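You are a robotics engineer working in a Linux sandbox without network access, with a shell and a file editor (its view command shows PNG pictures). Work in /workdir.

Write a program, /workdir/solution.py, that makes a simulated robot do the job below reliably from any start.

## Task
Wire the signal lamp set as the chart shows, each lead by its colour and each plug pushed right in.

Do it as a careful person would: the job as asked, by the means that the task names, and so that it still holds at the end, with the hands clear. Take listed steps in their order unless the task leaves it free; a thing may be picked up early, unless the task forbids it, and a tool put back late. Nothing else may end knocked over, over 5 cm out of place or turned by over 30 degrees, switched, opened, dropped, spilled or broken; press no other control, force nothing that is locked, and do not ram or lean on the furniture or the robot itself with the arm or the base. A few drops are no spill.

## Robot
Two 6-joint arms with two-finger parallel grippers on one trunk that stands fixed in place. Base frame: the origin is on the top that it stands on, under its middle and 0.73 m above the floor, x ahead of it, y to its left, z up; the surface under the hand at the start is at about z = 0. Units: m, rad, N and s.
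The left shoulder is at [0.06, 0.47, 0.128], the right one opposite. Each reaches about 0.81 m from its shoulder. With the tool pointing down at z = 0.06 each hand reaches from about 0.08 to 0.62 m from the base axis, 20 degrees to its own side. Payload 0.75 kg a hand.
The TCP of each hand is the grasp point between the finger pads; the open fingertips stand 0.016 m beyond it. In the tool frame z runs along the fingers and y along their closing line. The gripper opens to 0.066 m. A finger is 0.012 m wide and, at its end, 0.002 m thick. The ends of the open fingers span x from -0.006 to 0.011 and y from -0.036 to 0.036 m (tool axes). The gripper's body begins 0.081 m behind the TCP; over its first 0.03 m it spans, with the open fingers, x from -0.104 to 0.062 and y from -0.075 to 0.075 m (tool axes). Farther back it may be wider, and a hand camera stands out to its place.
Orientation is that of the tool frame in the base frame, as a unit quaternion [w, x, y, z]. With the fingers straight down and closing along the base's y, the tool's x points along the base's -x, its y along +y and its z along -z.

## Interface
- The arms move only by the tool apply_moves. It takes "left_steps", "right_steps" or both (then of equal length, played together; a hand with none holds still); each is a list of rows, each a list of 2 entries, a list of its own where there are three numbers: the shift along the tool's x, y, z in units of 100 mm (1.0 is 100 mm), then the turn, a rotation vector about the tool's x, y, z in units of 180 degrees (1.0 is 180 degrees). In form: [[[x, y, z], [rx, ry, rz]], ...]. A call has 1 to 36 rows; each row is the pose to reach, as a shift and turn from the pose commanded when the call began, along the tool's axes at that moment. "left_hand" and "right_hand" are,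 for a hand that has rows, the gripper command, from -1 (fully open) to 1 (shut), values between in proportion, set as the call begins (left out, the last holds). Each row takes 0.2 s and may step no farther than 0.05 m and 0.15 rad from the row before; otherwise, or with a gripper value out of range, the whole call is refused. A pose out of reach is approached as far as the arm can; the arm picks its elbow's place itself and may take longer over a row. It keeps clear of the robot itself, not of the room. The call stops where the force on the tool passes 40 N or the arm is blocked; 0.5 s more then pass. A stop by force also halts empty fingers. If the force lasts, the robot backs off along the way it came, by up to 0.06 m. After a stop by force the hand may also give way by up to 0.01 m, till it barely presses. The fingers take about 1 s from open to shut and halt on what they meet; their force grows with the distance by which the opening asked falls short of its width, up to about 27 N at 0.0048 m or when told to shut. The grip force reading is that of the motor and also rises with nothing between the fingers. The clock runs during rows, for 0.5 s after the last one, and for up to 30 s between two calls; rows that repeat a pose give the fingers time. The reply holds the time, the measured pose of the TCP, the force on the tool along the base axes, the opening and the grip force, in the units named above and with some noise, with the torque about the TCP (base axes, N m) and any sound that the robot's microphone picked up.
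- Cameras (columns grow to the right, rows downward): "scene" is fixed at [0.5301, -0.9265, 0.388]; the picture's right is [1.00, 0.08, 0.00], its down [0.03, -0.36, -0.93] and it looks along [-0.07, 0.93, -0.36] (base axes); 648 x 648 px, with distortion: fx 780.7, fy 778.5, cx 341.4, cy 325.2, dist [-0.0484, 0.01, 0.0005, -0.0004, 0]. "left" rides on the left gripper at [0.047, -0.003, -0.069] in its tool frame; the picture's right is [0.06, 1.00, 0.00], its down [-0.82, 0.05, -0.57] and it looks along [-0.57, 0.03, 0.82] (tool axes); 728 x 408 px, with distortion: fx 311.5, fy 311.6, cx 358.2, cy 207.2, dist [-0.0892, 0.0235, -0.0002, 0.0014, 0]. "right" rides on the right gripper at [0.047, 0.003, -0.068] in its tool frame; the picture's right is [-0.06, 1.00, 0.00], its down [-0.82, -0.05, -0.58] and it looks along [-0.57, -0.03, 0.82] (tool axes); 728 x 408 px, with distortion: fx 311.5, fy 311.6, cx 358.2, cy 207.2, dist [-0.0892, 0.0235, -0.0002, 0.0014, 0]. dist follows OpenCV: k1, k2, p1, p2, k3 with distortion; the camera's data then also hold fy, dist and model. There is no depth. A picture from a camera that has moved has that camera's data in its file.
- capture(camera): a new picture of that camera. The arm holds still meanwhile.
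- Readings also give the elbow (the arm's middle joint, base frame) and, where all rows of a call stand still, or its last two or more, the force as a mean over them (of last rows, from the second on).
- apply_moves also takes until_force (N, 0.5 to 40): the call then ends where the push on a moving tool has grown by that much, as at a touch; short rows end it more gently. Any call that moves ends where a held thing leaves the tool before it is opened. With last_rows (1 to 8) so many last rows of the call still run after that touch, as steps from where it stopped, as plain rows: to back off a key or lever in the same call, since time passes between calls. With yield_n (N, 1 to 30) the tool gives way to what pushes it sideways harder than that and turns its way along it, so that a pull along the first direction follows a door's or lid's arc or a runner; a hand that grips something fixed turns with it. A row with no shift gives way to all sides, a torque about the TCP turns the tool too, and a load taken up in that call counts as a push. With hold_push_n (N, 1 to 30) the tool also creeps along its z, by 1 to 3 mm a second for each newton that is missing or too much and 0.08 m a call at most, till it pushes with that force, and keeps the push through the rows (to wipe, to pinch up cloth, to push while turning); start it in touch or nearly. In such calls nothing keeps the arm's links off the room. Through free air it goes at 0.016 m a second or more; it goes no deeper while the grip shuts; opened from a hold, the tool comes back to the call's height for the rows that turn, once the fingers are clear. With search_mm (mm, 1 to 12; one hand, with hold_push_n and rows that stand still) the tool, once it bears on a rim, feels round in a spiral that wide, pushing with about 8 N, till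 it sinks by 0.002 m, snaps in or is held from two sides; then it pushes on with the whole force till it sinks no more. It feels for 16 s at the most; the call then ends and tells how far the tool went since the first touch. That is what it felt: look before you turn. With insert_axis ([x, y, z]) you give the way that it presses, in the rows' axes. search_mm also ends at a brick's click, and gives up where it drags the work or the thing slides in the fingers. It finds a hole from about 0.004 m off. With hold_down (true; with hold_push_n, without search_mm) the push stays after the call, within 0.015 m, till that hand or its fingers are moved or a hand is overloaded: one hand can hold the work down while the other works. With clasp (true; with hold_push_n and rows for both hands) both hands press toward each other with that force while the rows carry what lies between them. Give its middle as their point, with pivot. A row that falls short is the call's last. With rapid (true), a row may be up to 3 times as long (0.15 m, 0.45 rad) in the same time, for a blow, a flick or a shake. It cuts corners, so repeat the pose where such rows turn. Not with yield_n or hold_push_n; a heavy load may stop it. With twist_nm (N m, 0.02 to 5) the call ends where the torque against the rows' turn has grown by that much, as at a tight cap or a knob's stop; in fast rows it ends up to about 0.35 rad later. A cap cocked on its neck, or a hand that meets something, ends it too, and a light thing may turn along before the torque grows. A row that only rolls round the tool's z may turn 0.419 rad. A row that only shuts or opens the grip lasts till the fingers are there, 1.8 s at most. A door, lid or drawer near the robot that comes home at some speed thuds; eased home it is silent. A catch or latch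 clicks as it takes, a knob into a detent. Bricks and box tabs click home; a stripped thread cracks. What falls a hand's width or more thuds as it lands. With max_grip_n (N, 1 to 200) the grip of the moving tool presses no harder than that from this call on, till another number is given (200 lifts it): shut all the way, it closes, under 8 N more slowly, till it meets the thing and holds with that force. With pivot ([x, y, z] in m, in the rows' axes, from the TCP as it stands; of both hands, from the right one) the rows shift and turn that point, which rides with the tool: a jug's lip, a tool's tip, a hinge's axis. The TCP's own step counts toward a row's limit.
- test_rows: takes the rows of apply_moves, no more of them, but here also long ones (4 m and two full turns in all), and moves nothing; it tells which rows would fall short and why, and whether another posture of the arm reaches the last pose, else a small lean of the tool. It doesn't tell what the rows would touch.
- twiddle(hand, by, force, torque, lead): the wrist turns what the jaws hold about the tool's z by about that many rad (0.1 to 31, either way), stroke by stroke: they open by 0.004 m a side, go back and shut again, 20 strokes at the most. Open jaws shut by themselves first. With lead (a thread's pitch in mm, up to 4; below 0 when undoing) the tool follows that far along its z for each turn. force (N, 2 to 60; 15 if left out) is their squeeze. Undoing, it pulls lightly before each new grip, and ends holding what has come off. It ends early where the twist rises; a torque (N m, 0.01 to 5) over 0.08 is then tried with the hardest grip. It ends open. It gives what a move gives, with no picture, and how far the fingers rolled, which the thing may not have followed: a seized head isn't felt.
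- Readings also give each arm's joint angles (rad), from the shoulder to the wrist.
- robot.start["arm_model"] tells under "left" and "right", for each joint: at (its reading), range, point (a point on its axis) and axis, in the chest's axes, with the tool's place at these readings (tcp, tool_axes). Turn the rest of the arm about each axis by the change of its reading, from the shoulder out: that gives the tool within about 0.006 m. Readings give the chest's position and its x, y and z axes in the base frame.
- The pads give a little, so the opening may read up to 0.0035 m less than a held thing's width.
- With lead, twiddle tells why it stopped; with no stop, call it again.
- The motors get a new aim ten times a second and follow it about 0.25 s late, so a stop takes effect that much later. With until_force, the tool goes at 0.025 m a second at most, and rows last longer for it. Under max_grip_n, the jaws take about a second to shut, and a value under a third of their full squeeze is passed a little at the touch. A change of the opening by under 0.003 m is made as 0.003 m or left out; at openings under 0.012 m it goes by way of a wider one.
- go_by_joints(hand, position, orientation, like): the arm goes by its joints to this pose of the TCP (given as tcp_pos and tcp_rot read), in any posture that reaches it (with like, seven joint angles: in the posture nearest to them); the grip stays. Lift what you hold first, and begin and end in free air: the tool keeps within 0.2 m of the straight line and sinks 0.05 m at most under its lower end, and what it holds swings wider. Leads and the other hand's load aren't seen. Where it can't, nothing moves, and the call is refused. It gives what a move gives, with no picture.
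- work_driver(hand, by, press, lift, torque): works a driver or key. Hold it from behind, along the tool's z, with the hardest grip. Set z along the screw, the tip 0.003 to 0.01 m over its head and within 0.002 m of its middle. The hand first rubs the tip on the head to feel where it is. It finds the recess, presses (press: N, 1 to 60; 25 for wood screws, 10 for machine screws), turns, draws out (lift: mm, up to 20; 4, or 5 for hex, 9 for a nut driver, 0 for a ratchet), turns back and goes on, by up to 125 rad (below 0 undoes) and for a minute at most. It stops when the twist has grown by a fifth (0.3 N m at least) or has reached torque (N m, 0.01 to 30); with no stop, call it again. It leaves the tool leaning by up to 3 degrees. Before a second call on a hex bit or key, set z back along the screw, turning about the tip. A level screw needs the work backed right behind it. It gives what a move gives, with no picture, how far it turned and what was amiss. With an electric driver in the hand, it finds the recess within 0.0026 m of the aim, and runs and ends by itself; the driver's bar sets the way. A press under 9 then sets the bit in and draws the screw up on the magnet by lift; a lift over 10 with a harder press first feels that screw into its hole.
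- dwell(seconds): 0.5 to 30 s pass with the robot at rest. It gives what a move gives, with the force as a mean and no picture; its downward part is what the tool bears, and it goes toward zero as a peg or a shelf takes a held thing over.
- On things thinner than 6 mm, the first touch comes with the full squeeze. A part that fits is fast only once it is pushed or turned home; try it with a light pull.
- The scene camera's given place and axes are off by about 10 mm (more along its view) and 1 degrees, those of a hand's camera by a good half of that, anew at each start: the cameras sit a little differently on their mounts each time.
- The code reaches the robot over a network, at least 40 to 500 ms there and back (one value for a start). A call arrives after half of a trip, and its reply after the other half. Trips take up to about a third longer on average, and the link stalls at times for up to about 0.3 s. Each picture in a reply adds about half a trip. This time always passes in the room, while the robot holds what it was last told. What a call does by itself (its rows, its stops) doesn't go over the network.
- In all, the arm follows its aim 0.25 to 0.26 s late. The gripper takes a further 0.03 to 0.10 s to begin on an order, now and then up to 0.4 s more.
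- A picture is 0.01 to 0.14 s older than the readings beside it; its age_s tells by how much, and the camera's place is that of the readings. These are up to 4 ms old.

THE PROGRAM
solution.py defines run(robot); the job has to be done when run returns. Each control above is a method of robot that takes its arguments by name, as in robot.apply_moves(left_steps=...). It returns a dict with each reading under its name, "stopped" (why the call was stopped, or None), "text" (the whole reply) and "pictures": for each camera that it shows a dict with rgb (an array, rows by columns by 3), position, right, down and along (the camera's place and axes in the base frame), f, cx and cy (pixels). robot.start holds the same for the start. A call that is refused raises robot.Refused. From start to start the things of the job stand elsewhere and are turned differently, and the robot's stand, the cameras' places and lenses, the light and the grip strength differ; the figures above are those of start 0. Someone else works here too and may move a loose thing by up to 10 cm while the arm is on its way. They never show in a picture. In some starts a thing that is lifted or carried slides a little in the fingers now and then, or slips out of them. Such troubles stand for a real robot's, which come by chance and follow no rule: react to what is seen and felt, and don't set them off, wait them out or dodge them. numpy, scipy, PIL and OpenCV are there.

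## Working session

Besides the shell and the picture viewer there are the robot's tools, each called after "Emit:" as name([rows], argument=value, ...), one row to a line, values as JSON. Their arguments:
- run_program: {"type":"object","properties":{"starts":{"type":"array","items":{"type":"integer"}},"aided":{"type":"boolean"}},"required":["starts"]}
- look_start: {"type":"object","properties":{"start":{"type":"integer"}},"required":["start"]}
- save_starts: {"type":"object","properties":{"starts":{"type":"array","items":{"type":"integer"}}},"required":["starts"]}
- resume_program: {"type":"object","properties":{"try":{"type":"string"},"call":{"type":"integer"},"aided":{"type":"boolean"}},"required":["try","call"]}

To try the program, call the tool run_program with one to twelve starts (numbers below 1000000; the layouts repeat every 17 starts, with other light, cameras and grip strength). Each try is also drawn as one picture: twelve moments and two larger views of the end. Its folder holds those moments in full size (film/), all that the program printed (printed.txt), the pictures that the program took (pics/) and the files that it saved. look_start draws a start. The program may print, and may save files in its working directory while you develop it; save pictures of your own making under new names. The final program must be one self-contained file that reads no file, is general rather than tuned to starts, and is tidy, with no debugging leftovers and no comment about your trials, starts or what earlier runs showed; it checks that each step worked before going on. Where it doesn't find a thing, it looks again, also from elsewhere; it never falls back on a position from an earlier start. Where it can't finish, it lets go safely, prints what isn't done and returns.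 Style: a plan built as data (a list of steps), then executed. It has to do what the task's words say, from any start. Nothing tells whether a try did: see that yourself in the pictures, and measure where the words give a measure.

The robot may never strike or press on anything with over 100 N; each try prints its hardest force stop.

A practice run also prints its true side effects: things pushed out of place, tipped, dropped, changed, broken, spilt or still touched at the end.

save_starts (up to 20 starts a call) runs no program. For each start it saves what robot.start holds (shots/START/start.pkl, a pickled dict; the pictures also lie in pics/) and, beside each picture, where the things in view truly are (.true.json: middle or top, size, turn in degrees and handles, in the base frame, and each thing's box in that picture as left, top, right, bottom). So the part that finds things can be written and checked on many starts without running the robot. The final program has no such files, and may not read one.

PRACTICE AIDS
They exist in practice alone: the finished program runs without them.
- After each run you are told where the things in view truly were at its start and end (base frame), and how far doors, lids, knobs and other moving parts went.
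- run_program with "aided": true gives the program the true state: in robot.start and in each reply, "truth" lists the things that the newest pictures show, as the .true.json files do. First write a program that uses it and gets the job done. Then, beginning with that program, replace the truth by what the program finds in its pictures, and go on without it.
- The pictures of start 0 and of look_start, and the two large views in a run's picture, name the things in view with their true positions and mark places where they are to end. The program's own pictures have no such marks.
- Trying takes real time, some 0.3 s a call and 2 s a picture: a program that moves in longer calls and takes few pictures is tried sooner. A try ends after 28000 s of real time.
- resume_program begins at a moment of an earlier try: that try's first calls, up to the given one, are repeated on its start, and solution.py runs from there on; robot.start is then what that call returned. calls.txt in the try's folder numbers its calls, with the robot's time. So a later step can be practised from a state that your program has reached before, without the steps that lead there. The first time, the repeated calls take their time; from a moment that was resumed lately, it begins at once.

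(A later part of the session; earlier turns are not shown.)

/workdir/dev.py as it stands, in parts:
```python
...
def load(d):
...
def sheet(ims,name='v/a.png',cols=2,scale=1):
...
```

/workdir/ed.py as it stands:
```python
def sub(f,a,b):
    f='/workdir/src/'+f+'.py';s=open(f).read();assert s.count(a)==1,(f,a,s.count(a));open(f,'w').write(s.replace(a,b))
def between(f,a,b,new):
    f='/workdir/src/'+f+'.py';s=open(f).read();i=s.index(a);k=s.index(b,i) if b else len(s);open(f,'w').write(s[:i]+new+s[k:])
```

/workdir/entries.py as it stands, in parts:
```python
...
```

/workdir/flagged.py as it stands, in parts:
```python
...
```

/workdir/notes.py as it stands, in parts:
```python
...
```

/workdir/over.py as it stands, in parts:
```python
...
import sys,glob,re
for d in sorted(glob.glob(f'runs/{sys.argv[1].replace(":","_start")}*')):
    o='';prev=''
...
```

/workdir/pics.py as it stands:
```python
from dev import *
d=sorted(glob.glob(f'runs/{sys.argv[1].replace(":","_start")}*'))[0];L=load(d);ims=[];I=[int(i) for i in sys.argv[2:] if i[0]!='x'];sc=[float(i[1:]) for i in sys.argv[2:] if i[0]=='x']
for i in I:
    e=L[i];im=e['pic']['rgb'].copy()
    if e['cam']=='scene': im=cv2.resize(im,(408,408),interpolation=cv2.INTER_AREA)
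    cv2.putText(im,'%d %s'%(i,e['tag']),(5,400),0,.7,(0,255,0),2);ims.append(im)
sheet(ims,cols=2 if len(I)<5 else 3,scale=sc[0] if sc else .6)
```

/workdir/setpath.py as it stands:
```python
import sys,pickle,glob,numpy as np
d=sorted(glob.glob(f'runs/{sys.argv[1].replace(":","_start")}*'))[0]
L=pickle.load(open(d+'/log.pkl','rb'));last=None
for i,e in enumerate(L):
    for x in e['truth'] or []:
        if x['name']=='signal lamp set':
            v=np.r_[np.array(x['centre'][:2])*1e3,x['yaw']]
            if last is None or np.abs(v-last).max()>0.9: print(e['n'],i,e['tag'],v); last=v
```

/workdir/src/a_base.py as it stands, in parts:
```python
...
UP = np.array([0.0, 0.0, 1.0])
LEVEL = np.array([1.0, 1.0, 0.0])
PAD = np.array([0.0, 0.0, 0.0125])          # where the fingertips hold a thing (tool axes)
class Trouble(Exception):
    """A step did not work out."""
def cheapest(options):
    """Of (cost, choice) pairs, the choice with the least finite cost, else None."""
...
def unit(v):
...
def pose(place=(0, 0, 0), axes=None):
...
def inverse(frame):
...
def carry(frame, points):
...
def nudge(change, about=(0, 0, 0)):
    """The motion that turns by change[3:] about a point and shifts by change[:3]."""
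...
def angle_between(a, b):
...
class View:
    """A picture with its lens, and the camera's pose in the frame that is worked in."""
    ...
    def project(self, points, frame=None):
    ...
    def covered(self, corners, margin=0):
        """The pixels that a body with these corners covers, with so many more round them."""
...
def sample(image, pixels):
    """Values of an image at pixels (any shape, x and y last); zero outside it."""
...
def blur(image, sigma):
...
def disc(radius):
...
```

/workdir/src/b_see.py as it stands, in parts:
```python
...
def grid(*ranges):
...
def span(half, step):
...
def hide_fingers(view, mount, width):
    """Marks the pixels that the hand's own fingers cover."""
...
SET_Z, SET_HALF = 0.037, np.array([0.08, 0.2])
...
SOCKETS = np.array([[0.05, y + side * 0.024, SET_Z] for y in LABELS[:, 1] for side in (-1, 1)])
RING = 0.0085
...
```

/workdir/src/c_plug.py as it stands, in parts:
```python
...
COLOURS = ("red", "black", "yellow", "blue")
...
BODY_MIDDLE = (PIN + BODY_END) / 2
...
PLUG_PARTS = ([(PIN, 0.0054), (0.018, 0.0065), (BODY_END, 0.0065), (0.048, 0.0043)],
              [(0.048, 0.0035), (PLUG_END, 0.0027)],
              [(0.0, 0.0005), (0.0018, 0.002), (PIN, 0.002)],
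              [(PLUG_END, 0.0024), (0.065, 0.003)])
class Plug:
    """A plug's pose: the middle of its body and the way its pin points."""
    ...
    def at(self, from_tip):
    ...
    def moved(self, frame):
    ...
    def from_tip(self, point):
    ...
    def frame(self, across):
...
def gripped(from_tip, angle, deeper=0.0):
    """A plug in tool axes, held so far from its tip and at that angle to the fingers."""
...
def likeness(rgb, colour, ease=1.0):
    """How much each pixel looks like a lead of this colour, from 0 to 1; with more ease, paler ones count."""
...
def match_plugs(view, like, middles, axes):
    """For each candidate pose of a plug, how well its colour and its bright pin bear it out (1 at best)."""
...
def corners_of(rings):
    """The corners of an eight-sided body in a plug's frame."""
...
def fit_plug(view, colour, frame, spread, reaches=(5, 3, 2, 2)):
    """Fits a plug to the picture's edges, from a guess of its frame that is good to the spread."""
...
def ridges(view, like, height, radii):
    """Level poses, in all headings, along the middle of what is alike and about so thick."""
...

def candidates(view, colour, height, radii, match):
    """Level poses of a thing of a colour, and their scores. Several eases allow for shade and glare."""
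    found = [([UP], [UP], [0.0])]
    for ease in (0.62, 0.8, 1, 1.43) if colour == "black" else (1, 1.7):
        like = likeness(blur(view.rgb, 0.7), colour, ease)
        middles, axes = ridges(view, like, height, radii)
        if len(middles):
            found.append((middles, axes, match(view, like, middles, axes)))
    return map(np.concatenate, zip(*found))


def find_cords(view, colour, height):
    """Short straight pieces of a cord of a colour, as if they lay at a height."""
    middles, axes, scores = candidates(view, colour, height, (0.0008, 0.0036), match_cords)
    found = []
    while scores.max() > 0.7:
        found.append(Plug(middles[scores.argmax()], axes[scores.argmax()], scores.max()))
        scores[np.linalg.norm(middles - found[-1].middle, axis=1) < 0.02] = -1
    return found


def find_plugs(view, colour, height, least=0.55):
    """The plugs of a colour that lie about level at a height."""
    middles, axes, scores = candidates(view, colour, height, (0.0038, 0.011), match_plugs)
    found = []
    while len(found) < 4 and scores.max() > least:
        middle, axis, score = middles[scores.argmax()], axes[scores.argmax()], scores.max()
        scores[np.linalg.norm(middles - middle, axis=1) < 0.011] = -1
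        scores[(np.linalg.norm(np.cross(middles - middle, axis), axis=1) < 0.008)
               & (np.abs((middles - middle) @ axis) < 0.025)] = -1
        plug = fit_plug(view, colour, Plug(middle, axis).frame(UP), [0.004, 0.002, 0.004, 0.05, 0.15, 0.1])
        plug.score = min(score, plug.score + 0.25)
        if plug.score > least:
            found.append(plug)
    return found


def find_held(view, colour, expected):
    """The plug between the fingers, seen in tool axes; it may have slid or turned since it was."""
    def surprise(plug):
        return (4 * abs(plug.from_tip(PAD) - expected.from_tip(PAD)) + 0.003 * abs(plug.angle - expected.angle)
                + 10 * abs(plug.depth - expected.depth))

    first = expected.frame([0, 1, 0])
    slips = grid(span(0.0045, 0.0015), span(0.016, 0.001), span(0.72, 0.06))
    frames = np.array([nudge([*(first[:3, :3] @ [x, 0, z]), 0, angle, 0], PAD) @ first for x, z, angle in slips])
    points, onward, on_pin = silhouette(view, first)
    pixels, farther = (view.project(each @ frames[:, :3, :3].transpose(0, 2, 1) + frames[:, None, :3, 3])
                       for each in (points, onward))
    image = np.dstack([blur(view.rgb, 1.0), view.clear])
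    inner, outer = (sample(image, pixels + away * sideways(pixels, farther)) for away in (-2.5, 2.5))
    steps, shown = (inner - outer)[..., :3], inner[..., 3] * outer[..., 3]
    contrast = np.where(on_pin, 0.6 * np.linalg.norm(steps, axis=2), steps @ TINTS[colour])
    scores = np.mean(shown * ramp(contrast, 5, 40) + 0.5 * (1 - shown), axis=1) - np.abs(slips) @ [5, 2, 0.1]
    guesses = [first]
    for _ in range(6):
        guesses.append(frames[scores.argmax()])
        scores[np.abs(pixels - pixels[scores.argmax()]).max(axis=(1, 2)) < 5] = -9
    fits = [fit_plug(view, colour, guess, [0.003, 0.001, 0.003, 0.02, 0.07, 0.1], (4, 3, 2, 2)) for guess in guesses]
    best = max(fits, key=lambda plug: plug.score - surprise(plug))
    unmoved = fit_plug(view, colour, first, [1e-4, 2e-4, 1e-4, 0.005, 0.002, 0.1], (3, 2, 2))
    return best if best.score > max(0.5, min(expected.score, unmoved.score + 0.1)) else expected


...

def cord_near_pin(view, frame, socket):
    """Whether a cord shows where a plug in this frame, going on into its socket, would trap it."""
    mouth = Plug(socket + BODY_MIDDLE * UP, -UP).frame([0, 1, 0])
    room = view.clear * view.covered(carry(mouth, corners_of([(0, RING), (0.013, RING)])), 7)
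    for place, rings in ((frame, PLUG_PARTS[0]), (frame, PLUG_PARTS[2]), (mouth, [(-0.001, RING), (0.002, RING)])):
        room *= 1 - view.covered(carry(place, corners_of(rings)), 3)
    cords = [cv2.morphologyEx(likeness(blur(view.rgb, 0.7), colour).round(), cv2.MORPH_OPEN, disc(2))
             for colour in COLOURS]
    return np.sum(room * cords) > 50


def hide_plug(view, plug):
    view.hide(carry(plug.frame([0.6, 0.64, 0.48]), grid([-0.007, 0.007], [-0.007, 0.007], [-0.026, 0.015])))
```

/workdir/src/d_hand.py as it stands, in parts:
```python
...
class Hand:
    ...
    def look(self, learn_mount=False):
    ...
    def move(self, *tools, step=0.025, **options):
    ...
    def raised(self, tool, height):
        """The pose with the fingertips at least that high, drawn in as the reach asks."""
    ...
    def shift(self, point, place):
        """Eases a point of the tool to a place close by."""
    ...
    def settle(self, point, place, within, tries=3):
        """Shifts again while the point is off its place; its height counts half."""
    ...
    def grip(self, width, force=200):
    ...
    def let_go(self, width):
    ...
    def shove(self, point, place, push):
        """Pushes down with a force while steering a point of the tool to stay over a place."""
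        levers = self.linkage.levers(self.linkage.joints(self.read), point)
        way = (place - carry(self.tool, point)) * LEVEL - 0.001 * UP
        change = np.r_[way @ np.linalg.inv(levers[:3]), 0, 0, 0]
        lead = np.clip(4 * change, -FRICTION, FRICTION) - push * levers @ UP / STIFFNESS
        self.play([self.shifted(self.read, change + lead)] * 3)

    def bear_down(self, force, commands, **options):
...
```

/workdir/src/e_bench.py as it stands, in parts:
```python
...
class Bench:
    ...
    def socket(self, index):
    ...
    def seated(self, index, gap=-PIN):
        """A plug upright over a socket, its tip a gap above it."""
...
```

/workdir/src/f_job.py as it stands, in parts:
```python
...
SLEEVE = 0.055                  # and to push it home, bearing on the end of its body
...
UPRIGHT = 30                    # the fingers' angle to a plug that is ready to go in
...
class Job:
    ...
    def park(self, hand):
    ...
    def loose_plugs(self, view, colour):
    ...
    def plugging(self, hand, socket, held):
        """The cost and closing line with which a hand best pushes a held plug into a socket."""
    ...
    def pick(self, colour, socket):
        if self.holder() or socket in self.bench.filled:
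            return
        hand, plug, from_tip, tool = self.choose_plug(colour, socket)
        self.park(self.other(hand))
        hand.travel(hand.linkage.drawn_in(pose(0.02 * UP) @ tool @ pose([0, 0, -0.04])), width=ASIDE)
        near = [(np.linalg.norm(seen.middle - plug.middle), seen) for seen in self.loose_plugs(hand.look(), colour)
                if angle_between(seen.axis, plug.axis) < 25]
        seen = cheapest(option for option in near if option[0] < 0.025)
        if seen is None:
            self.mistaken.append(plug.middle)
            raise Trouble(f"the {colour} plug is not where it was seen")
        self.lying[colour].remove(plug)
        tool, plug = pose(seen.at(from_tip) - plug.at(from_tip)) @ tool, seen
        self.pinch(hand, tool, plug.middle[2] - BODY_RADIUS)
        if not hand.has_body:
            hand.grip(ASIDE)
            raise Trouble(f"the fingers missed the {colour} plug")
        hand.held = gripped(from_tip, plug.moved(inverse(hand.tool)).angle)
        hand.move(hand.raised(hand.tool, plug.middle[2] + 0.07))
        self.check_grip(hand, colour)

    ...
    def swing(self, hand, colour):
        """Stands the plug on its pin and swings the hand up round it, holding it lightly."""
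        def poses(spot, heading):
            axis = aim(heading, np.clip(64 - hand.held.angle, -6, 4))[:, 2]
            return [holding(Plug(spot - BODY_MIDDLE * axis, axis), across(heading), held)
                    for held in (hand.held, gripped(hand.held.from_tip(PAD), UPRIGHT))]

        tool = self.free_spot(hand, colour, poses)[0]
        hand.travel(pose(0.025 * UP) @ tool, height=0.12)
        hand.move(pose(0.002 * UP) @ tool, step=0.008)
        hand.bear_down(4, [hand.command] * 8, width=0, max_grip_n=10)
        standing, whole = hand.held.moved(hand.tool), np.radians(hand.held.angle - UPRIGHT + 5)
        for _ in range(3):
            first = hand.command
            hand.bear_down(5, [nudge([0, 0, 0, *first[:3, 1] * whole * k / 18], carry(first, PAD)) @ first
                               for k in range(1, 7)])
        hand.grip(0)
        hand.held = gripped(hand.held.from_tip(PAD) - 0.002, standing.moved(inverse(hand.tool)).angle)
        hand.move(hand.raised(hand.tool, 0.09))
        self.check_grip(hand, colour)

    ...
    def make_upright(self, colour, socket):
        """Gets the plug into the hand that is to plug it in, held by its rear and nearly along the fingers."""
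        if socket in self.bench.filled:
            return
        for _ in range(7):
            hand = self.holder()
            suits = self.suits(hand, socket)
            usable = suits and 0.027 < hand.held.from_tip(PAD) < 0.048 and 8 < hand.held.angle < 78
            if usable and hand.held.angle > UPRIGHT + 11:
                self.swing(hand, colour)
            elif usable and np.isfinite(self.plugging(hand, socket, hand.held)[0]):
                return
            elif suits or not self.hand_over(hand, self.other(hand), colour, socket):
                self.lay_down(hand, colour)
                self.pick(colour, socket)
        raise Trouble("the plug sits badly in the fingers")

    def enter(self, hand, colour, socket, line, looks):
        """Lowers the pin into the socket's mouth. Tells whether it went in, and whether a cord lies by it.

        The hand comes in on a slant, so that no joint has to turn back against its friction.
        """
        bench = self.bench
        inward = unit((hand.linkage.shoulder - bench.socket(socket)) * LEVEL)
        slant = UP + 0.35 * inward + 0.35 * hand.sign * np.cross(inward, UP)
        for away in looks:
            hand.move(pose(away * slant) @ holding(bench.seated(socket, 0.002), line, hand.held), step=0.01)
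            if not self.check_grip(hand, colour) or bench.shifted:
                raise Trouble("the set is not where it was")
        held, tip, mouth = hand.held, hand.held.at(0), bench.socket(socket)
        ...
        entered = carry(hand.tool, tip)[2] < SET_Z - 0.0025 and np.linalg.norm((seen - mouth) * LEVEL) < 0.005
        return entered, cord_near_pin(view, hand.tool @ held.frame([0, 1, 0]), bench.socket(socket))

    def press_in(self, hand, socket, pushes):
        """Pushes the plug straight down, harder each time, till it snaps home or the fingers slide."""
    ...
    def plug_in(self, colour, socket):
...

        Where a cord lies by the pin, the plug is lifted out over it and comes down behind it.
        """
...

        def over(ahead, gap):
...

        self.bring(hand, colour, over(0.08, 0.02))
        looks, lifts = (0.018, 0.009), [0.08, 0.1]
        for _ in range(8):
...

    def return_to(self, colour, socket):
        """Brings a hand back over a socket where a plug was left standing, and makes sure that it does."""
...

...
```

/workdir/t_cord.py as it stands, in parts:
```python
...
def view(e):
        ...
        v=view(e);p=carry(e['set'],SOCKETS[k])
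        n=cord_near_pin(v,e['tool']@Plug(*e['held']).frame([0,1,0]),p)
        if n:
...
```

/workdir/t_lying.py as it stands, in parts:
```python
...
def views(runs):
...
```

View /workdir/v/a.png

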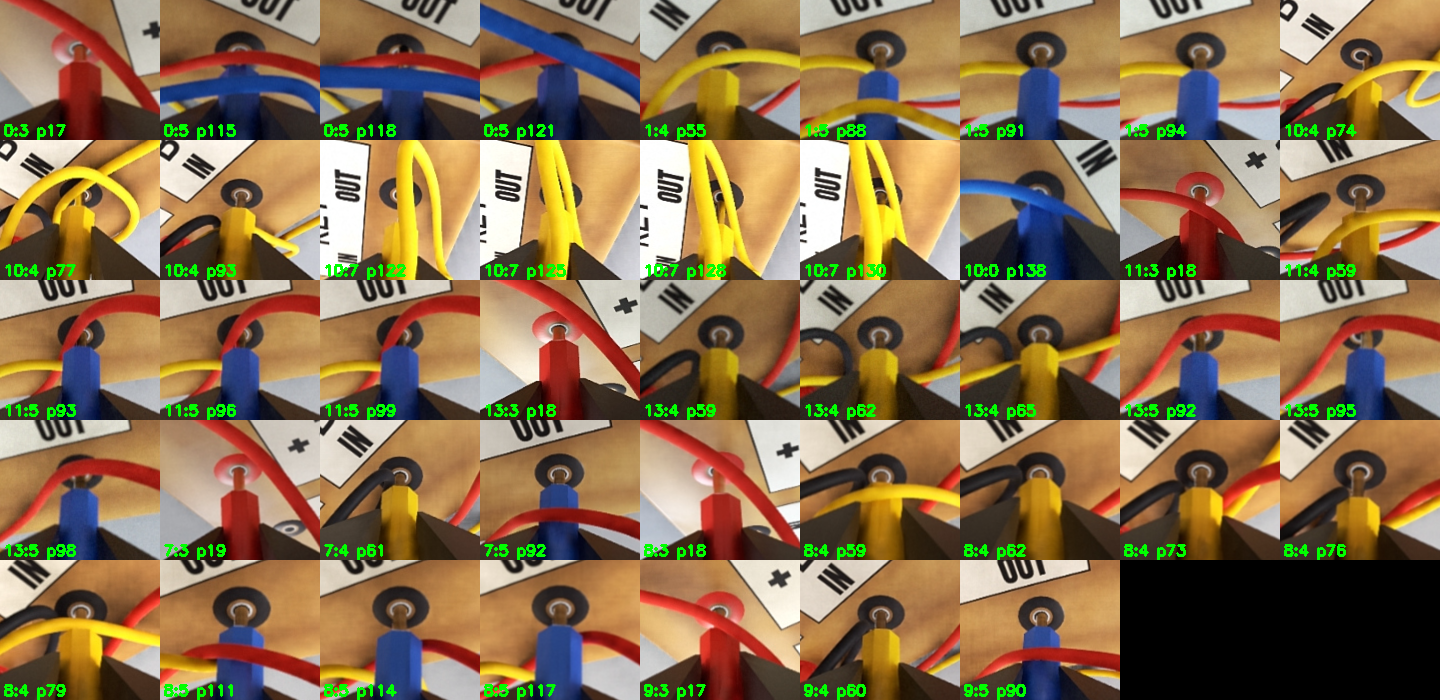

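```bash
cd /workdir && cat > zoom.py <<'E'
# usage: zoom.py RUN:start socket i j ... : crops round a socket
from dev import *
d=sorted(glob.glob(f'runs/{sys.argv[1].replace(":","_start")}*'))[0];L=load(d);k=int(sys.argv[2]);ims=[]
I=[int(i) for i in sys.argv[3:]]
if len(I)==2 and I[1]<0: I=range(I[0],min(len(L),-I[1]))
for i in I:
    e=L[i]
    if e['cam']=='scene': continue
    v=View(e['pic'],e['tool']@e['mount']);hide_fingers(v,e['mount'],e['width']);p=carry(e['set'],SOCKETS[k])+.01*UP;c=v.project(p);z=carry(inverse(v.frame),p)[2]
    if sample(v.clear,c[None])[0]<.5 or not .03<z<.3: continue
    s=int(.085*311/z);im=cv2.resize(cv2.getRectSubPix(e['pic']['rgb'],(s,s),tuple(map(float,c))),(280,280),interpolation=cv2.INTER_CUBIC);cv2.putText(im,str(i),(3,275),0,.6,(0,255,0),2);ims.append(im)
sheet(ims[:15],cols=5)
E
python zoom.py 026:8 4 77 -112; ls runs/026_start8 runs/026_start8/film
```

```text
runs/026_start8:
calls.txt
film
film.png
log.pkl
moves.pkl
notes.txt
pics
printed.txt
solution.py
states.pkl

runs/026_start8/film:
00_0s.png
01_63s.png
02_99s.png
03_160s.png
04_215s.png
05_340s.png
06_449s.png
07_650s.png
08_762s.png
09_858s.png
10_1004s.png
11_1175s.png
```

View /workdir/v/a.png

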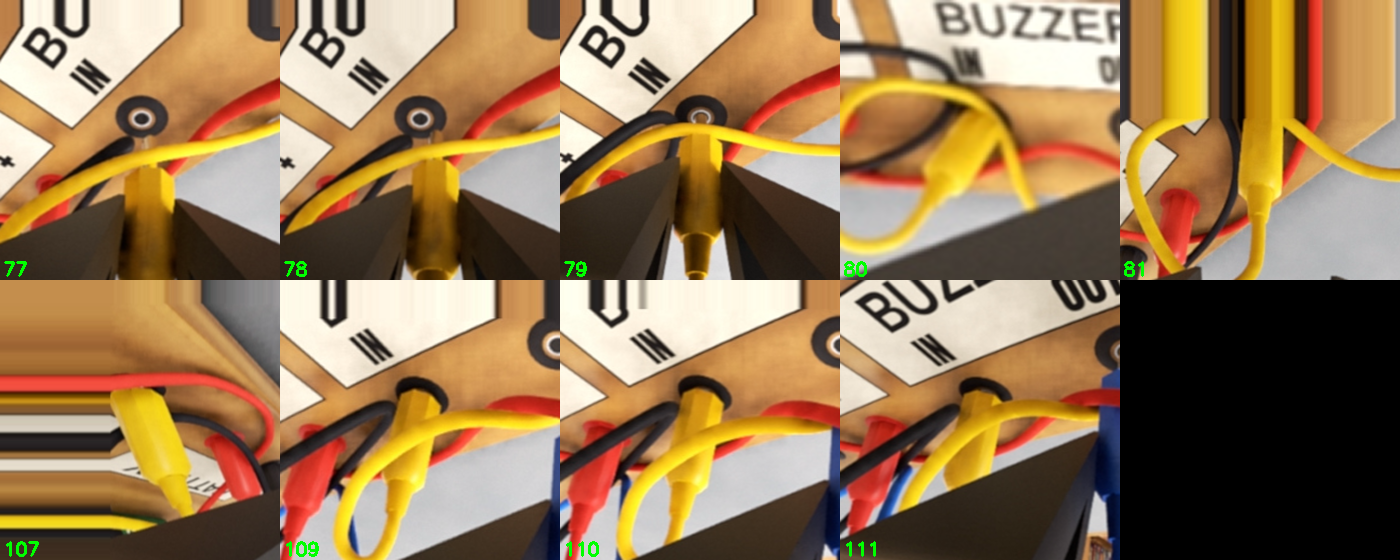

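```bash
cd /workdir && python notes.py 026:0 175 262 | grep -E "PIC|!!|==" | cut -c1-190; python pics.py 026:0 50 51 53 56 66 71 x0.6
```

```text
== 175 pick black 1
176 PIC 43 scene seek/scene | black [115 162 18] h72 s0.87
178 PIC 44 left seek/board_views | black [107 170 14] h90 s0.67
180 PIC 45 left seek/board_views | black [109 173 16] h80 s0.65
182 PIC 46 left seek/board_views | black [110 178 15] h79 s0.69 | pick left 0.0225 q [-29. 28. 38. -20. 74. 77.] lean 0
184 PIC 47 left pick
!! the black plug is not where it was seen
190 PIC 48 left recover/overlook | face 176/9 [0.3 1. -0.3]
== 190 pick black 1
191 PIC 49 scene seek/scene | black [114 162 18] h73 s0.72
193 PIC 50 left seek/board_views | black [107 168 16] h81 s0.53
195 PIC 51 left seek/board_views | face 144/16 [0.6 0.4 -1.3] | black [109 171 16] h82 s0.56
197 PIC 52 left seek/board_views | black [108 168 14] h82 s0.50
200 PIC 53 right seek/board_views
203 PIC 54 left seek/board_views | face 113/11 [-0.4 -1.1 -0.4] | black [108 167 16] h80 s0.49
206 PIC 55 right seek/board_views | black [108 170 16] h76 s0.52
209 PIC 56 left seek/board_views | face 82/4 [-0.1 -0.9 -2.] | pick left 0.0225 q [-28. 26. 36. -25. 76. 84.] lean 0
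211 PIC 57 left pick | black [65 63 42] h-148 s0.52
!! the black plug is not where it was seen
216 PIC 58 left recover/overlook | face 168/10 [0.2 0.4 2.1]
== 216 pick black 1
217 PIC 59 scene seek/scene | black [114 163 19] h74 s0.58
219 PIC 60 left seek/board_views | black [109 173 16] h83 s0.40
221 PIC 61 left seek/board_views | face 150/11 [0.4 1. -0.3] | black [109 171 16] h82 s0.38
223 PIC 62 left seek/board_views | black [108 174 16] h81 s0.39
226 PIC 63 right seek/board_views
229 PIC 64 left seek/board_views | face 115/8 [0.1 -0.7 -0.2] | black [110 173 15] h82 s0.37
232 PIC 65 right seek/board_views | black [104 167 17] h85 s0.38
235 PIC 66 left seek/board_views | face 83/5 [0.1 -0.4 -1.9]
238 PIC 67 right seek/board_views | face 35/0 [-0.6 -0.3 -0.1]
241 PIC 68 left seek/board_views | face 179/9 [0. -0.2 3.7] | black [48 53 42] h-170 s0.52
243 PIC 69 left fetch/board_views | face 99/16 [1.3 0.1 -0.5]
253 PIC 70 scene seek/scene | black [190 253 18] h67 s0.85
255 PIC 71 left seek/board_views | black [186 253 14] h65 s0.82 | pick left 0.0225 q [-31. 29. 44. 15. 54. 75.] lean 24
257 PIC 72 left pick | black [184 251 16] h64 s0.76
```

View /workdir/v/a.png

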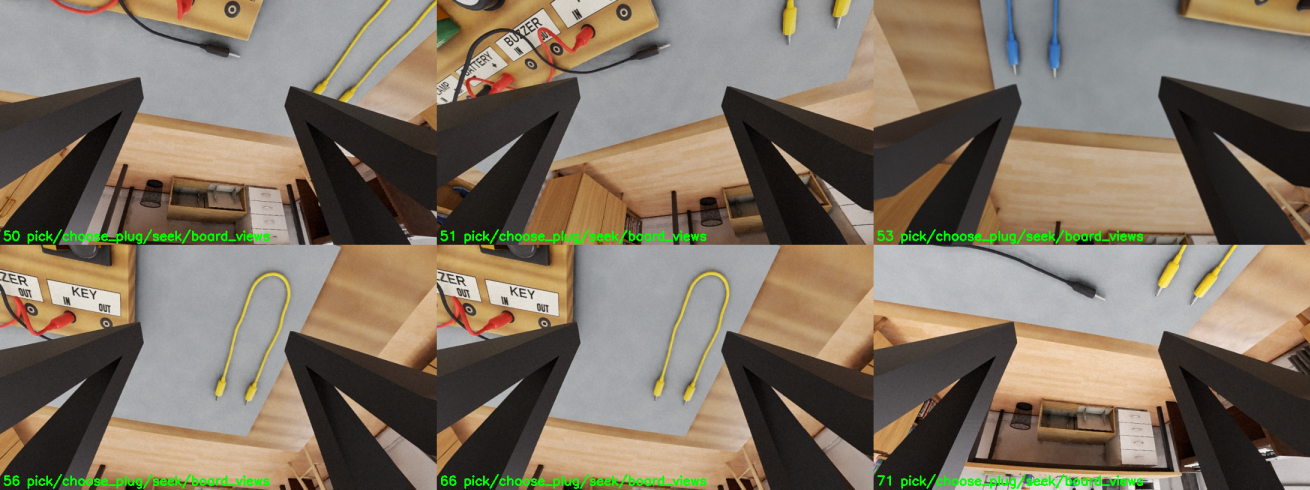

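```bash
cd /workdir && cat > t1.py <<'E'
from t_lying import *
ims=[]
for d,i,e,v,j in views(['026:0']):
    if i in (44,47,57):
        t=[np.array(x['centre']) for x in e['truth'] if x['name']=='black plug' and x['tilt']>45][0];c=tuple(map(float,v.project(t)))
        ims.append(cv2.getRectSubPix(e['pic']['rgb'],(200,200),c));o=[]
        for ease in (.45,.62,.8,1):
            like=likeness(blur(v.rgb,.7),'black',ease);m,a=ridges(v,like,.015,(.0038,.011));k=np.linalg.norm(m-t,axis=1)<.02
            s=match_plugs(v,like,m[k],a[k]) if k.any() else np.zeros(1)
            f=fit_plug(v,'black',Plug(m[k][s.argmax()],a[k][s.argmax()]).frame(UP),[0.004, 0.002, 0.004, 0.05, 0.15, 0.1]).score if k.any() else 0
            o.append((ease,s.max().round(2),round(f,2)));ims.append(cv2.getRectSubPix(np.dstack([like*255]*3).astype('u1'),(200,200),c))
        print(i,t,o,v.rgb[int(c[1]),int(c[0])-30:int(c[0])+30:4].max(1))
sheet(ims,cols=5)
E
python t1.py
```

```text
44 [0.539 0.107 0.016] [(0.45, np.float64(0.0), 0), (0.62, np.float64(0.67), np.float64(0.4)), (0.8, np.float64(0.66), np.float64(0.57)), (1, np.float64(0.48), np.float64(0.5))] [149. 160.  85.  53.  53.  57.  54.  48.  42.  44.  41.  47.  52.  91. 113.]
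47 [0.539 0.107 0.016] [(0.45, np.float64(0.0), 0), (0.62, np.float64(0.0), 0), (0.8, np.float64(0.62), np.float64(0.77)), (1, np.float64(0.52), np.float64(0.33))] [ 93.  83.  63.  52.  46.  47.  54.  59.  62.  70.  62.  85. 124. 132. 141.]
57 [0.539 0.107 0.016] [(0.45, np.float64(0.0), 0), (0.62, np.float64(0.0), 0), (0.8, np.float64(0.64), np.float64(0.69)), (1, np.float64(0.53), np.float64(0.43))] [ 87.  75.  59.  46.  48.  46.  58.  66.  64.  63.  64. 111. 124. 141. 146.]
```

View /workdir/v/a.png

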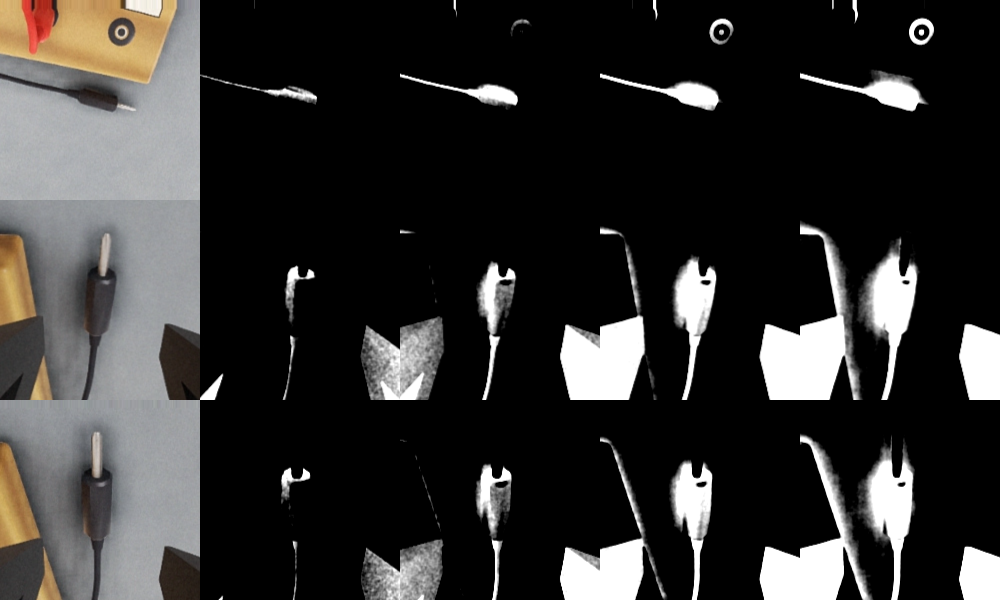

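```bash
cd /workdir && cat > t1.py <<'E'
from ed import *
between('c_plug','def candidates(','def find_cords','''def likenesses(view, colour):
    """Pictures of the likeness to a colour at several eases, which allow for shade and glare."""
    return [likeness(blur(view.rgb, 0.7), colour, ease) for ease in ((0.62, 0.8, 1, 1.43) if colour == "black" else (1, 1.7))]


def candidates(view, colour, height, radii, match):
    """Level poses of a thing of a colour, and their scores."""
    found = [([UP], [UP], [0.0])]
    for like in likenesses(view, colour):
        middles, axes = ridges(view, like, height, radii)
        if len(middles):
            found.append((middles, axes, match(view, like, middles, axes)))
    return map(np.concatenate, zip(*found))


''')
sub('c_plug','''def find_plugs(view''','''def fit_lying(view, colour, middle, axis, score):
    plug = fit_plug(view, colour, Plug(middle, axis).frame(UP), [0.004, 0.002, 0.004, 0.05, 0.15, 0.1])
    plug.score = min(score, plug.score + 0.25)
    return plug


def find_plugs(view''')
sub('c_plug','''        plug = fit_plug(view, colour, Plug(middle, axis).frame(UP), [0.004, 0.002, 0.004, 0.05, 0.15, 0.1])
        plug.score = min(score, plug.score + 0.25)
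        if plug''','''        plug = fit_lying(view, colour, middle, axis, score)
        if plug''')
sub('c_plug','''def find_held(view''','''def find_again(view, colour, plug):
    """A lying plug from closer by, or None if it isn't about where it was seen."""
    changes = grid(span(0.021, 0.0015), span(0.021, 0.0015), span(0.35, 0.0875))
    middles, axes = plug.middle + changes * LEVEL, Rotation.from_rotvec(changes * UP).apply(unit(plug.axis * LEVEL))
    scores = np.max([match_plugs(view, like, middles, axes) for like in likenesses(view, colour)], axis=0)
    plug = fit_lying(view, colour, middles[scores.argmax()], axes[scores.argmax()], scores.max())
    return plug if plug.score > 0.5 else None


def find_held(view''')
sub('f_job','''        near = [(np.linalg.norm(seen.middle - plug.middle), seen) for seen in self.loose_plugs(hand.look(), colour)
                if angle_between(seen.axis, plug.axis) < 25]
        seen = cheapest(option for option in near if option[0] < 0.025)
''','''        seen = find_again(hand.look(), colour, plug)
''')
E
python t1.py; cat > t_again.py <<'E'
from t_lying import *
import time
rng=np.random.default_rng(0);R={c:[] for c in COLOURS};F={c:[] for c in COLOURS}
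for d,i,e,v,j in views(sys.argv[1:]):
    if e['tag'].split('/')[-1]!='pick': continue
    tool=v.frame@inverse(e['mount']);p=carry(tool,[0,0,.05])-.02*UP
    x=min([x for x in e['truth'] if x['name'].endswith('plug')],key=lambda x:np.linalg.norm(x['centre']-p));col=x['name'].split()[0];t=np.array(x['centre'])
    ax=unit((tool[:3,0]+.3*tool[:3,2])*LEVEL);t0=time.time()
    g=find_again(v,col,Plug(t+rng.normal(0,.005,3)*LEVEL,ax))
    if g is None: print('miss',d,i,col);continue
    R[col].append([g.score,*(1e3*(g.at(.0285)-t)@np.array([ax,np.cross(UP,ax),UP]).T)])
    for sh in (.045*ax,-.045*ax,.04*np.cross(UP,ax)*rng.choice([-.8,.8])):
        g=find_again(v,col,Plug(t+sh,ax));F[col].append(0 if g is None else round(float(g.score),2))
print(time.time()-t0)
for c in R:a=np.array(R[c]);print(c,len(a),np.sort(a[:,0])[:4].round(2),a[:,1:].mean(0).round(1),a[:,1:].std(0).round(1),np.abs(a[:,1:]).max(0).round(1),'false',[f for f in F[c] if f])
E
python t_again.py 026
```

```text
0.5089893341064453
red 16 [1. 1. 1. 1.] [-0.4  0.3  0.6] [1.5 1.1 0.7] [3.3 3.  2. ] false [0.81, 0.59]
black 18 [0.76 0.77 0.82 0.83] [ 0.1  0.1 -0.2] [1.9 1.2 0.9] [5.  2.8 1.7] false [0.64, 0.59, 0.72, 0.75, 0.79, 0.54, 0.56, 0.58, 0.51]
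yellow 28 [0.94 0.97 0.98 0.98] [-0.5  0.2 -0.9] [1.8 2.7 0.7] [4.7 6.6 2.4] false [0.71, 0.69, 0.97]
blue 16 [1. 1. 1. 1.] [-0.3 -0.5  0.8] [1.8 1.3 0.6] [3.9 3.4 1.8] false [0.75, 0.53, 0.53]
```

```bash
cd /workdir && python notes.py 026:10 423 545 | grep -E "PIC|!!|==|fetch " | cut -c1-170; python setpath.py 026:10; python pics.py 026:10 95 96 99 102 104 110 x0.6
```

```text
== 423 pick yellow 7
424 PIC 94 scene seek/scene | yellow [86 158 16] h52 s0.79
426 PIC 95 left seek/board_views | face 75/14 [-0.7 -0.2 0.2] | yellow [102 151 16] h57 s0.69
428 PIC 96 left seek/board_views | face 136/17 [1.3 -0.1 -0.5] | yellow [101 151 16] h61 s0.83
430 PIC 97 left fetch/board_views | face 145/17 [0.4 0.3 -0.5]
439 l choose_plug/fetch 17 [591 196 76] F-5,0,1 w 0.0 23
441 l choose_plug/fetch 5 [588 196 135] F-4,1,-3 w 32 0
442 PIC 98 scene seek/scene | yellow [90 158 16] h45 s0.77
444 PIC 99 left seek/board_views | face 158/9 [1.9 9.9 0.1] | yellow [107 143 16] h44 s0.66
446 PIC 100 left seek/board_views | face 145/11 [-0. -0.2 0.2] | yellow [106 142 15] h43 s0.67
448 PIC 101 left seek/board_views | yellow [103 141 16] h45 s0.77
450 PIC 102 left fetch/board_views | face 140/11 [0. 0.4 -0.6]
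459 l choose_plug/fetch 17 [584 208 83] F-8,2,-1 w 0.0 12
461 l choose_plug/fetch 5 [582 210 136] F-0,0,-3 w 32 0
462 PIC 103 scene seek/scene | yellow [89 149 16] h45 s0.76
464 PIC 104 left seek/board_views | face 149/12 [0.2 0.3 0.6] | yellow [107 142 15] h45 s0.67
466 PIC 105 left seek/board_views | face 149/10 [-0. 0.1 0.1] | yellow [107 143 16] h42 s0.67
468 PIC 106 left seek/board_views | yellow [103 141 16] h46 s0.81
470 PIC 107 left fetch/board_views | face 142/8 [0.4 0. 0.1]
478 l choose_plug/fetch 17 [586 198 86] F-8,3,-0 w 0.0 22
480 l choose_plug/fetch 5 [584 199 138] F0,-1,-2 w 32 0
481 PIC 108 scene seek/scene | yellow [88 149 16] h45 s0.76
483 PIC 109 left seek/board_views | face 149/11 [-0.3 -0.1 0.2] | yellow [106 143 15] h51 s0.66
485 PIC 110 left seek/board_views | face 150/10 [0.2 0.2 -0.5] | yellow [108 142 14] h42 s0.72 | pick left 0.04 q [-29. 25. 36. -28. 71. 136.] lean 24
487 PIC 111 left pick | yellow [95 141 16] h33 s0.84
495 PIC 112  | held 40.5@87 d-0.3 s0.85 | grip False err [-8.4 3.4 0.4] tilt 73/68 z0.063 tip [114.2 149.5 55.1]
== 495 make_upright yellow 7
== 500 pick yellow 7
501 PIC 113 scene seek/scene | yellow [64 218 16] h-97 s0.85
503 PIC 114 left seek/board_views | face 104/0 [-6.6 0.9 0.9] | yellow [83 213 16] h-100 s0.77 | pick left 0.04 q [-19. 37. 61. -39. 65. -83.] lean 0
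505 PIC 115 left make_upright/pick | yellow [81 217 15] h-97 s0.71
512 PIC 116  | held 41.6@48 d1.6 s0.80 | face 41/0 [-5.6 1.4 -3.4] | grip True err [-2. 2. 0.6] tilt 82/85 z0.083 tip [78.2 189.4 79.6]
522 PIC 117  | held 37.8@24 d1.1 s0.97 | face 64/0 [-0.2 -1.4 0.9] | grip True err [-1.4 3.3 2.9] tilt 4/5 z0.067 tip [105.2 240.7 41.5]
== 522 plug_in yellow 7
524 PIC 118 left plug_in/overlook
526 PIC 119 left plug_in/overlook | face 169/7 [1.3 -3.2 4.1]
529 PIC 120  | held 38.0@24 d1.3 s0.71 | face 64/1 [-1. 0.2 -1.1] | grip True err [-0.9 2.4 1.3] tilt 2/1 z0.087 tip [54.5 179.5 59.8]
531 PIC 121  | held 38.0@24 d1.3 s0.71 | face 40/4 [-0.5 0.8 0.1] | grip True err [-0.9 1.5 0.8] tilt 1/2 z0.075 tip [47.1 177.2 47.3]
538 PIC 122 left plug_in/enter | held 38.0@24 d1.3 s0.71 | face 45/3 [-0.4 0.3 -0.2] | entered False True
542 PIC 123  | held 38.1@23 d1.1 s0.76 | face 39/9 [0.2 -0.7 -0.5] | grip True err [-0.8 1.7 1.7] tilt 2/2 z0.082 tip [46.7 181.8 55.2]
544 PIC 124  | held 38.3@24 d1.3 s0.62 | face 49/8 [-0.2 0.1 0.3] | grip True err [0.2 1.8 1.6] tilt 1/1 z0.076 tip [53. 176.3 49.1]
1 0 init/__init__/__init__ [450. -49.  90.]
442 98 pick/choose_plug/seek/scene [452. -39.  91.]
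495 112 pick/check_grip [448. -39.  92.]
```

View /workdir/v/a.png

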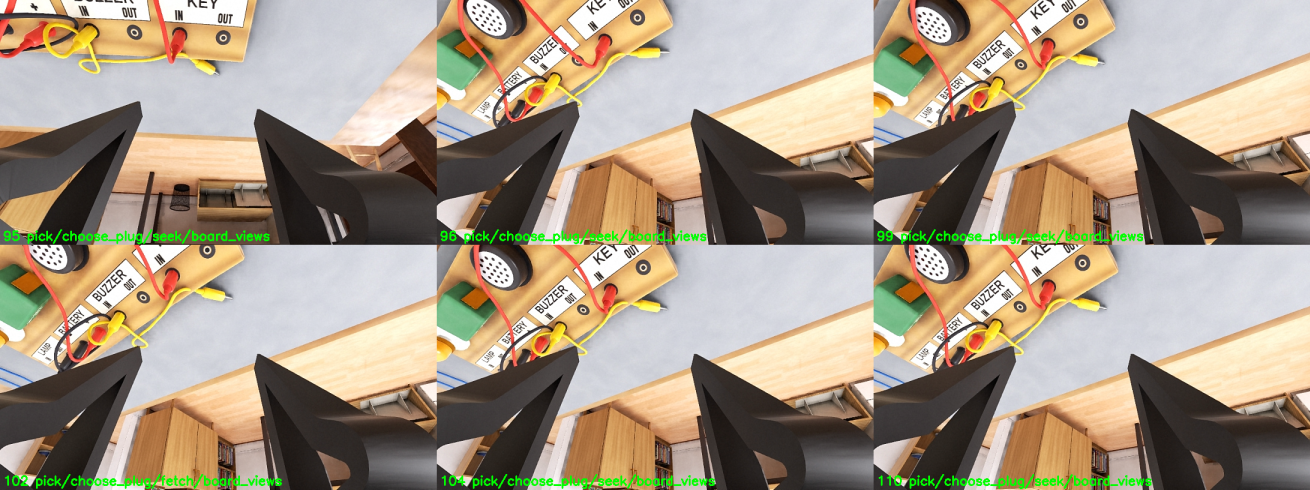

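```bash
cd /workdir && cat > t1.py <<'E'
from ed import *
sub('c_plug','return plug if plug.score > 0.5 else None','return plug if plug.score > 0.55 else None')
between('c_plug','def cord_near_pin','def hide_plug','''def cord_across_pin(view, colour, frame, socket):
    """Whether the cord of a plug in this frame passes so close by its pin that it could be trapped."""
    mouth = Plug(socket + BODY_MIDDLE * UP, -UP).frame([0, 1, 0])
    room = view.clear * view.covered(carry(mouth, corners_of([(0, RING), (0.013, RING)])), 10)
    for place, rings in ((frame, PLUG_PARTS[0]), (frame, PLUG_PARTS[2]), (mouth, [(-0.001, RING), (0.002, RING)])):
        room *= 1 - view.covered(carry(place, corners_of(rings)), 3)
    cord = room * cv2.morphologyEx(likeness(blur(view.rgb, 0.7), colour).round(), cv2.MORPH_OPEN, disc(2))
    return all(side.sum() > 30 for side in np.hsplit(cord, [int(view.project(socket)[0])]))


''')
sub('d_hand','''        """Pushes down with a force while steering a point of the tool to stay over a place."""''','''        """Pushes down with a force, or pulls, while steering a point of the tool to stay over a place."""''')
sub('d_hand','* LEVEL - 0.001 * UP','* LEVEL - 0.001 * np.sign(push) * UP')
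between('f_job','''        standing, whole =''','''        hand.move(hand.raised(hand.tool, 0.09))''','''        third = abs(hand.held.angle - UPRIGHT) / 3
        for most, look in ((third + 1, False), (third + 1, False), (third + 4, True)):
            if look:
                hand.held = hand.find_held(hand.look(), colour)
            first, by = hand.command, np.clip(hand.held.angle - UPRIGHT - 2, -most, most)
            hand.bear_down(5, [nudge([0, 0, 0, *first[:3, 1] * np.radians(by) * k / 6], carry(first, PAD)) @ first
                               for k in range(1, 7)])
            hand.held = gripped(hand.held.from_tip(PAD) - 0.0007, hand.held.angle - by, hand.held.depth)
        hand.grip(0)
''')
sub('f_job','''Stands the plug on its pin and swings the hand up round it, holding it lightly.''','''Stands the plug on its pin and swings the hand round it, holding it lightly, till it is upright.''')
between('f_job','''            usable = suits and''','''            elif suits or not''','''            usable = suits and 0.027 < hand.held.from_tip(PAD) < 0.048 and 0 < hand.held.angle < 78
            cost = self.plugging(hand, socket, hand.held)[0]
            if usable and (hand.held.angle > UPRIGHT + 11 or hand.held.angle < UPRIGHT - 2 and cost > 40):
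                self.swing(hand, colour)
            elif usable and np.isfinite(cost):
                return
''')
sub('f_job','''Tells whether it went in, and whether a cord lies by it.''','''Tells whether it went in, and whether its cord lies across it.''')
sub('f_job','''cord_near_pin(view, hand.tool @ held.frame([0, 1, 0]), bench.socket(socket))
''','''cord_across_pin(view, colour, hand.tool @ held.frame([0, 1, 0]), bench.socket(socket))

    def draw_out(self, hand, socket):
        """Lifts the pin straight off the socket's mouth. Tells whether it came free."""
        tip, mouth = hand.held.at(0), self.bench.socket(socket)
        for pull in (2, 3, 5, 7):
            if carry(hand.tool, tip)[2] < SET_Z - 0.001:
                hand.shove(tip, mouth, -pull)
        if carry(hand.tool, tip)[2] < SET_Z - 0.0035:
            return False
        hand.shift(tip, mouth + 0.012 * UP)
        return True
''')
between('f_job','''        looks, lifts = (0.018''','''    def return_to''','''        looks, lifts = (0.018, 0.009), [0.08, 0.1, 0.08]
        for _ in range(8):
            entered, corded = self.enter(hand, colour, socket, line, looks)
            if entered and not (corded and lifts) or not self.draw_out(hand, socket):
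                break
            looks = (0.009,)
            if corded and lifts:
                hand.move(over(0, lifts[0]), over(-0.02, lifts.pop(0)), over(-0.02, 0.025), step=0.015)
                looks = (0.018, 0.009)
        else:
            raise Trouble("the pin did not find the socket")
        bench.filled[socket] = colour
        self.press_in(hand, socket, (7, 9, 11, 13))
        hand.let_go(0.02)
        if socket in self.home:
            self.leave(hand)

    def push_home(self, colour, socket):
        """Takes the standing plug by its sleeve, which bears a harder push than its smooth body does."""
        bench = self.bench
        if socket in self.home:
            return
        if socket not in bench.filled:
            raise Trouble("no plug stands in the socket")
        sleeve = bench.seated(socket, -0.0115).at(SLEEVE)
        hand = min(self.hands, key=lambda hand: np.linalg.norm(carry(hand.tool, PAD) - sleeve))
        if np.linalg.norm(carry(hand.tool, PAD) - sleeve) > 0.05:
            hand = self.return_to(colour, socket)
        hand.settle(PAD, bench.seated(socket, -0.0115).at(SLEEVE), 0.002, tries=2)
        hand.grip(0)
        if hand.width < 0.003:
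            raise Trouble("the fingers missed the standing plug")
        hand.held = bench.seated(socket, -0.0115).moved(inverse(hand.tool))
        self.press_in(hand, socket, (13, 17, 20, 23, 24, 25, 27, 27, 27, 30))
        hand.let_go(0.024)
        self.leave(hand)
        if socket not in self.home:
            raise Trouble("the plug did not snap home")

    def leave(self, hand):
        hand.move(hand.tool @ pose([0, 0, -0.06]))
        self.park(hand)

''')
sub('f_job','Where a cord lies by the pin, the plug','Where its cord lies across the pin, the plug')
E
python t1.py; sed -i "s/cord_near_pin(v,e/cord_across_pin(v,'blue black black red yellow blue red yellow'.split()[k],e/" t_cord.py flagged.py entries.py; python t_cord.py 024 026
```

```text
18
```

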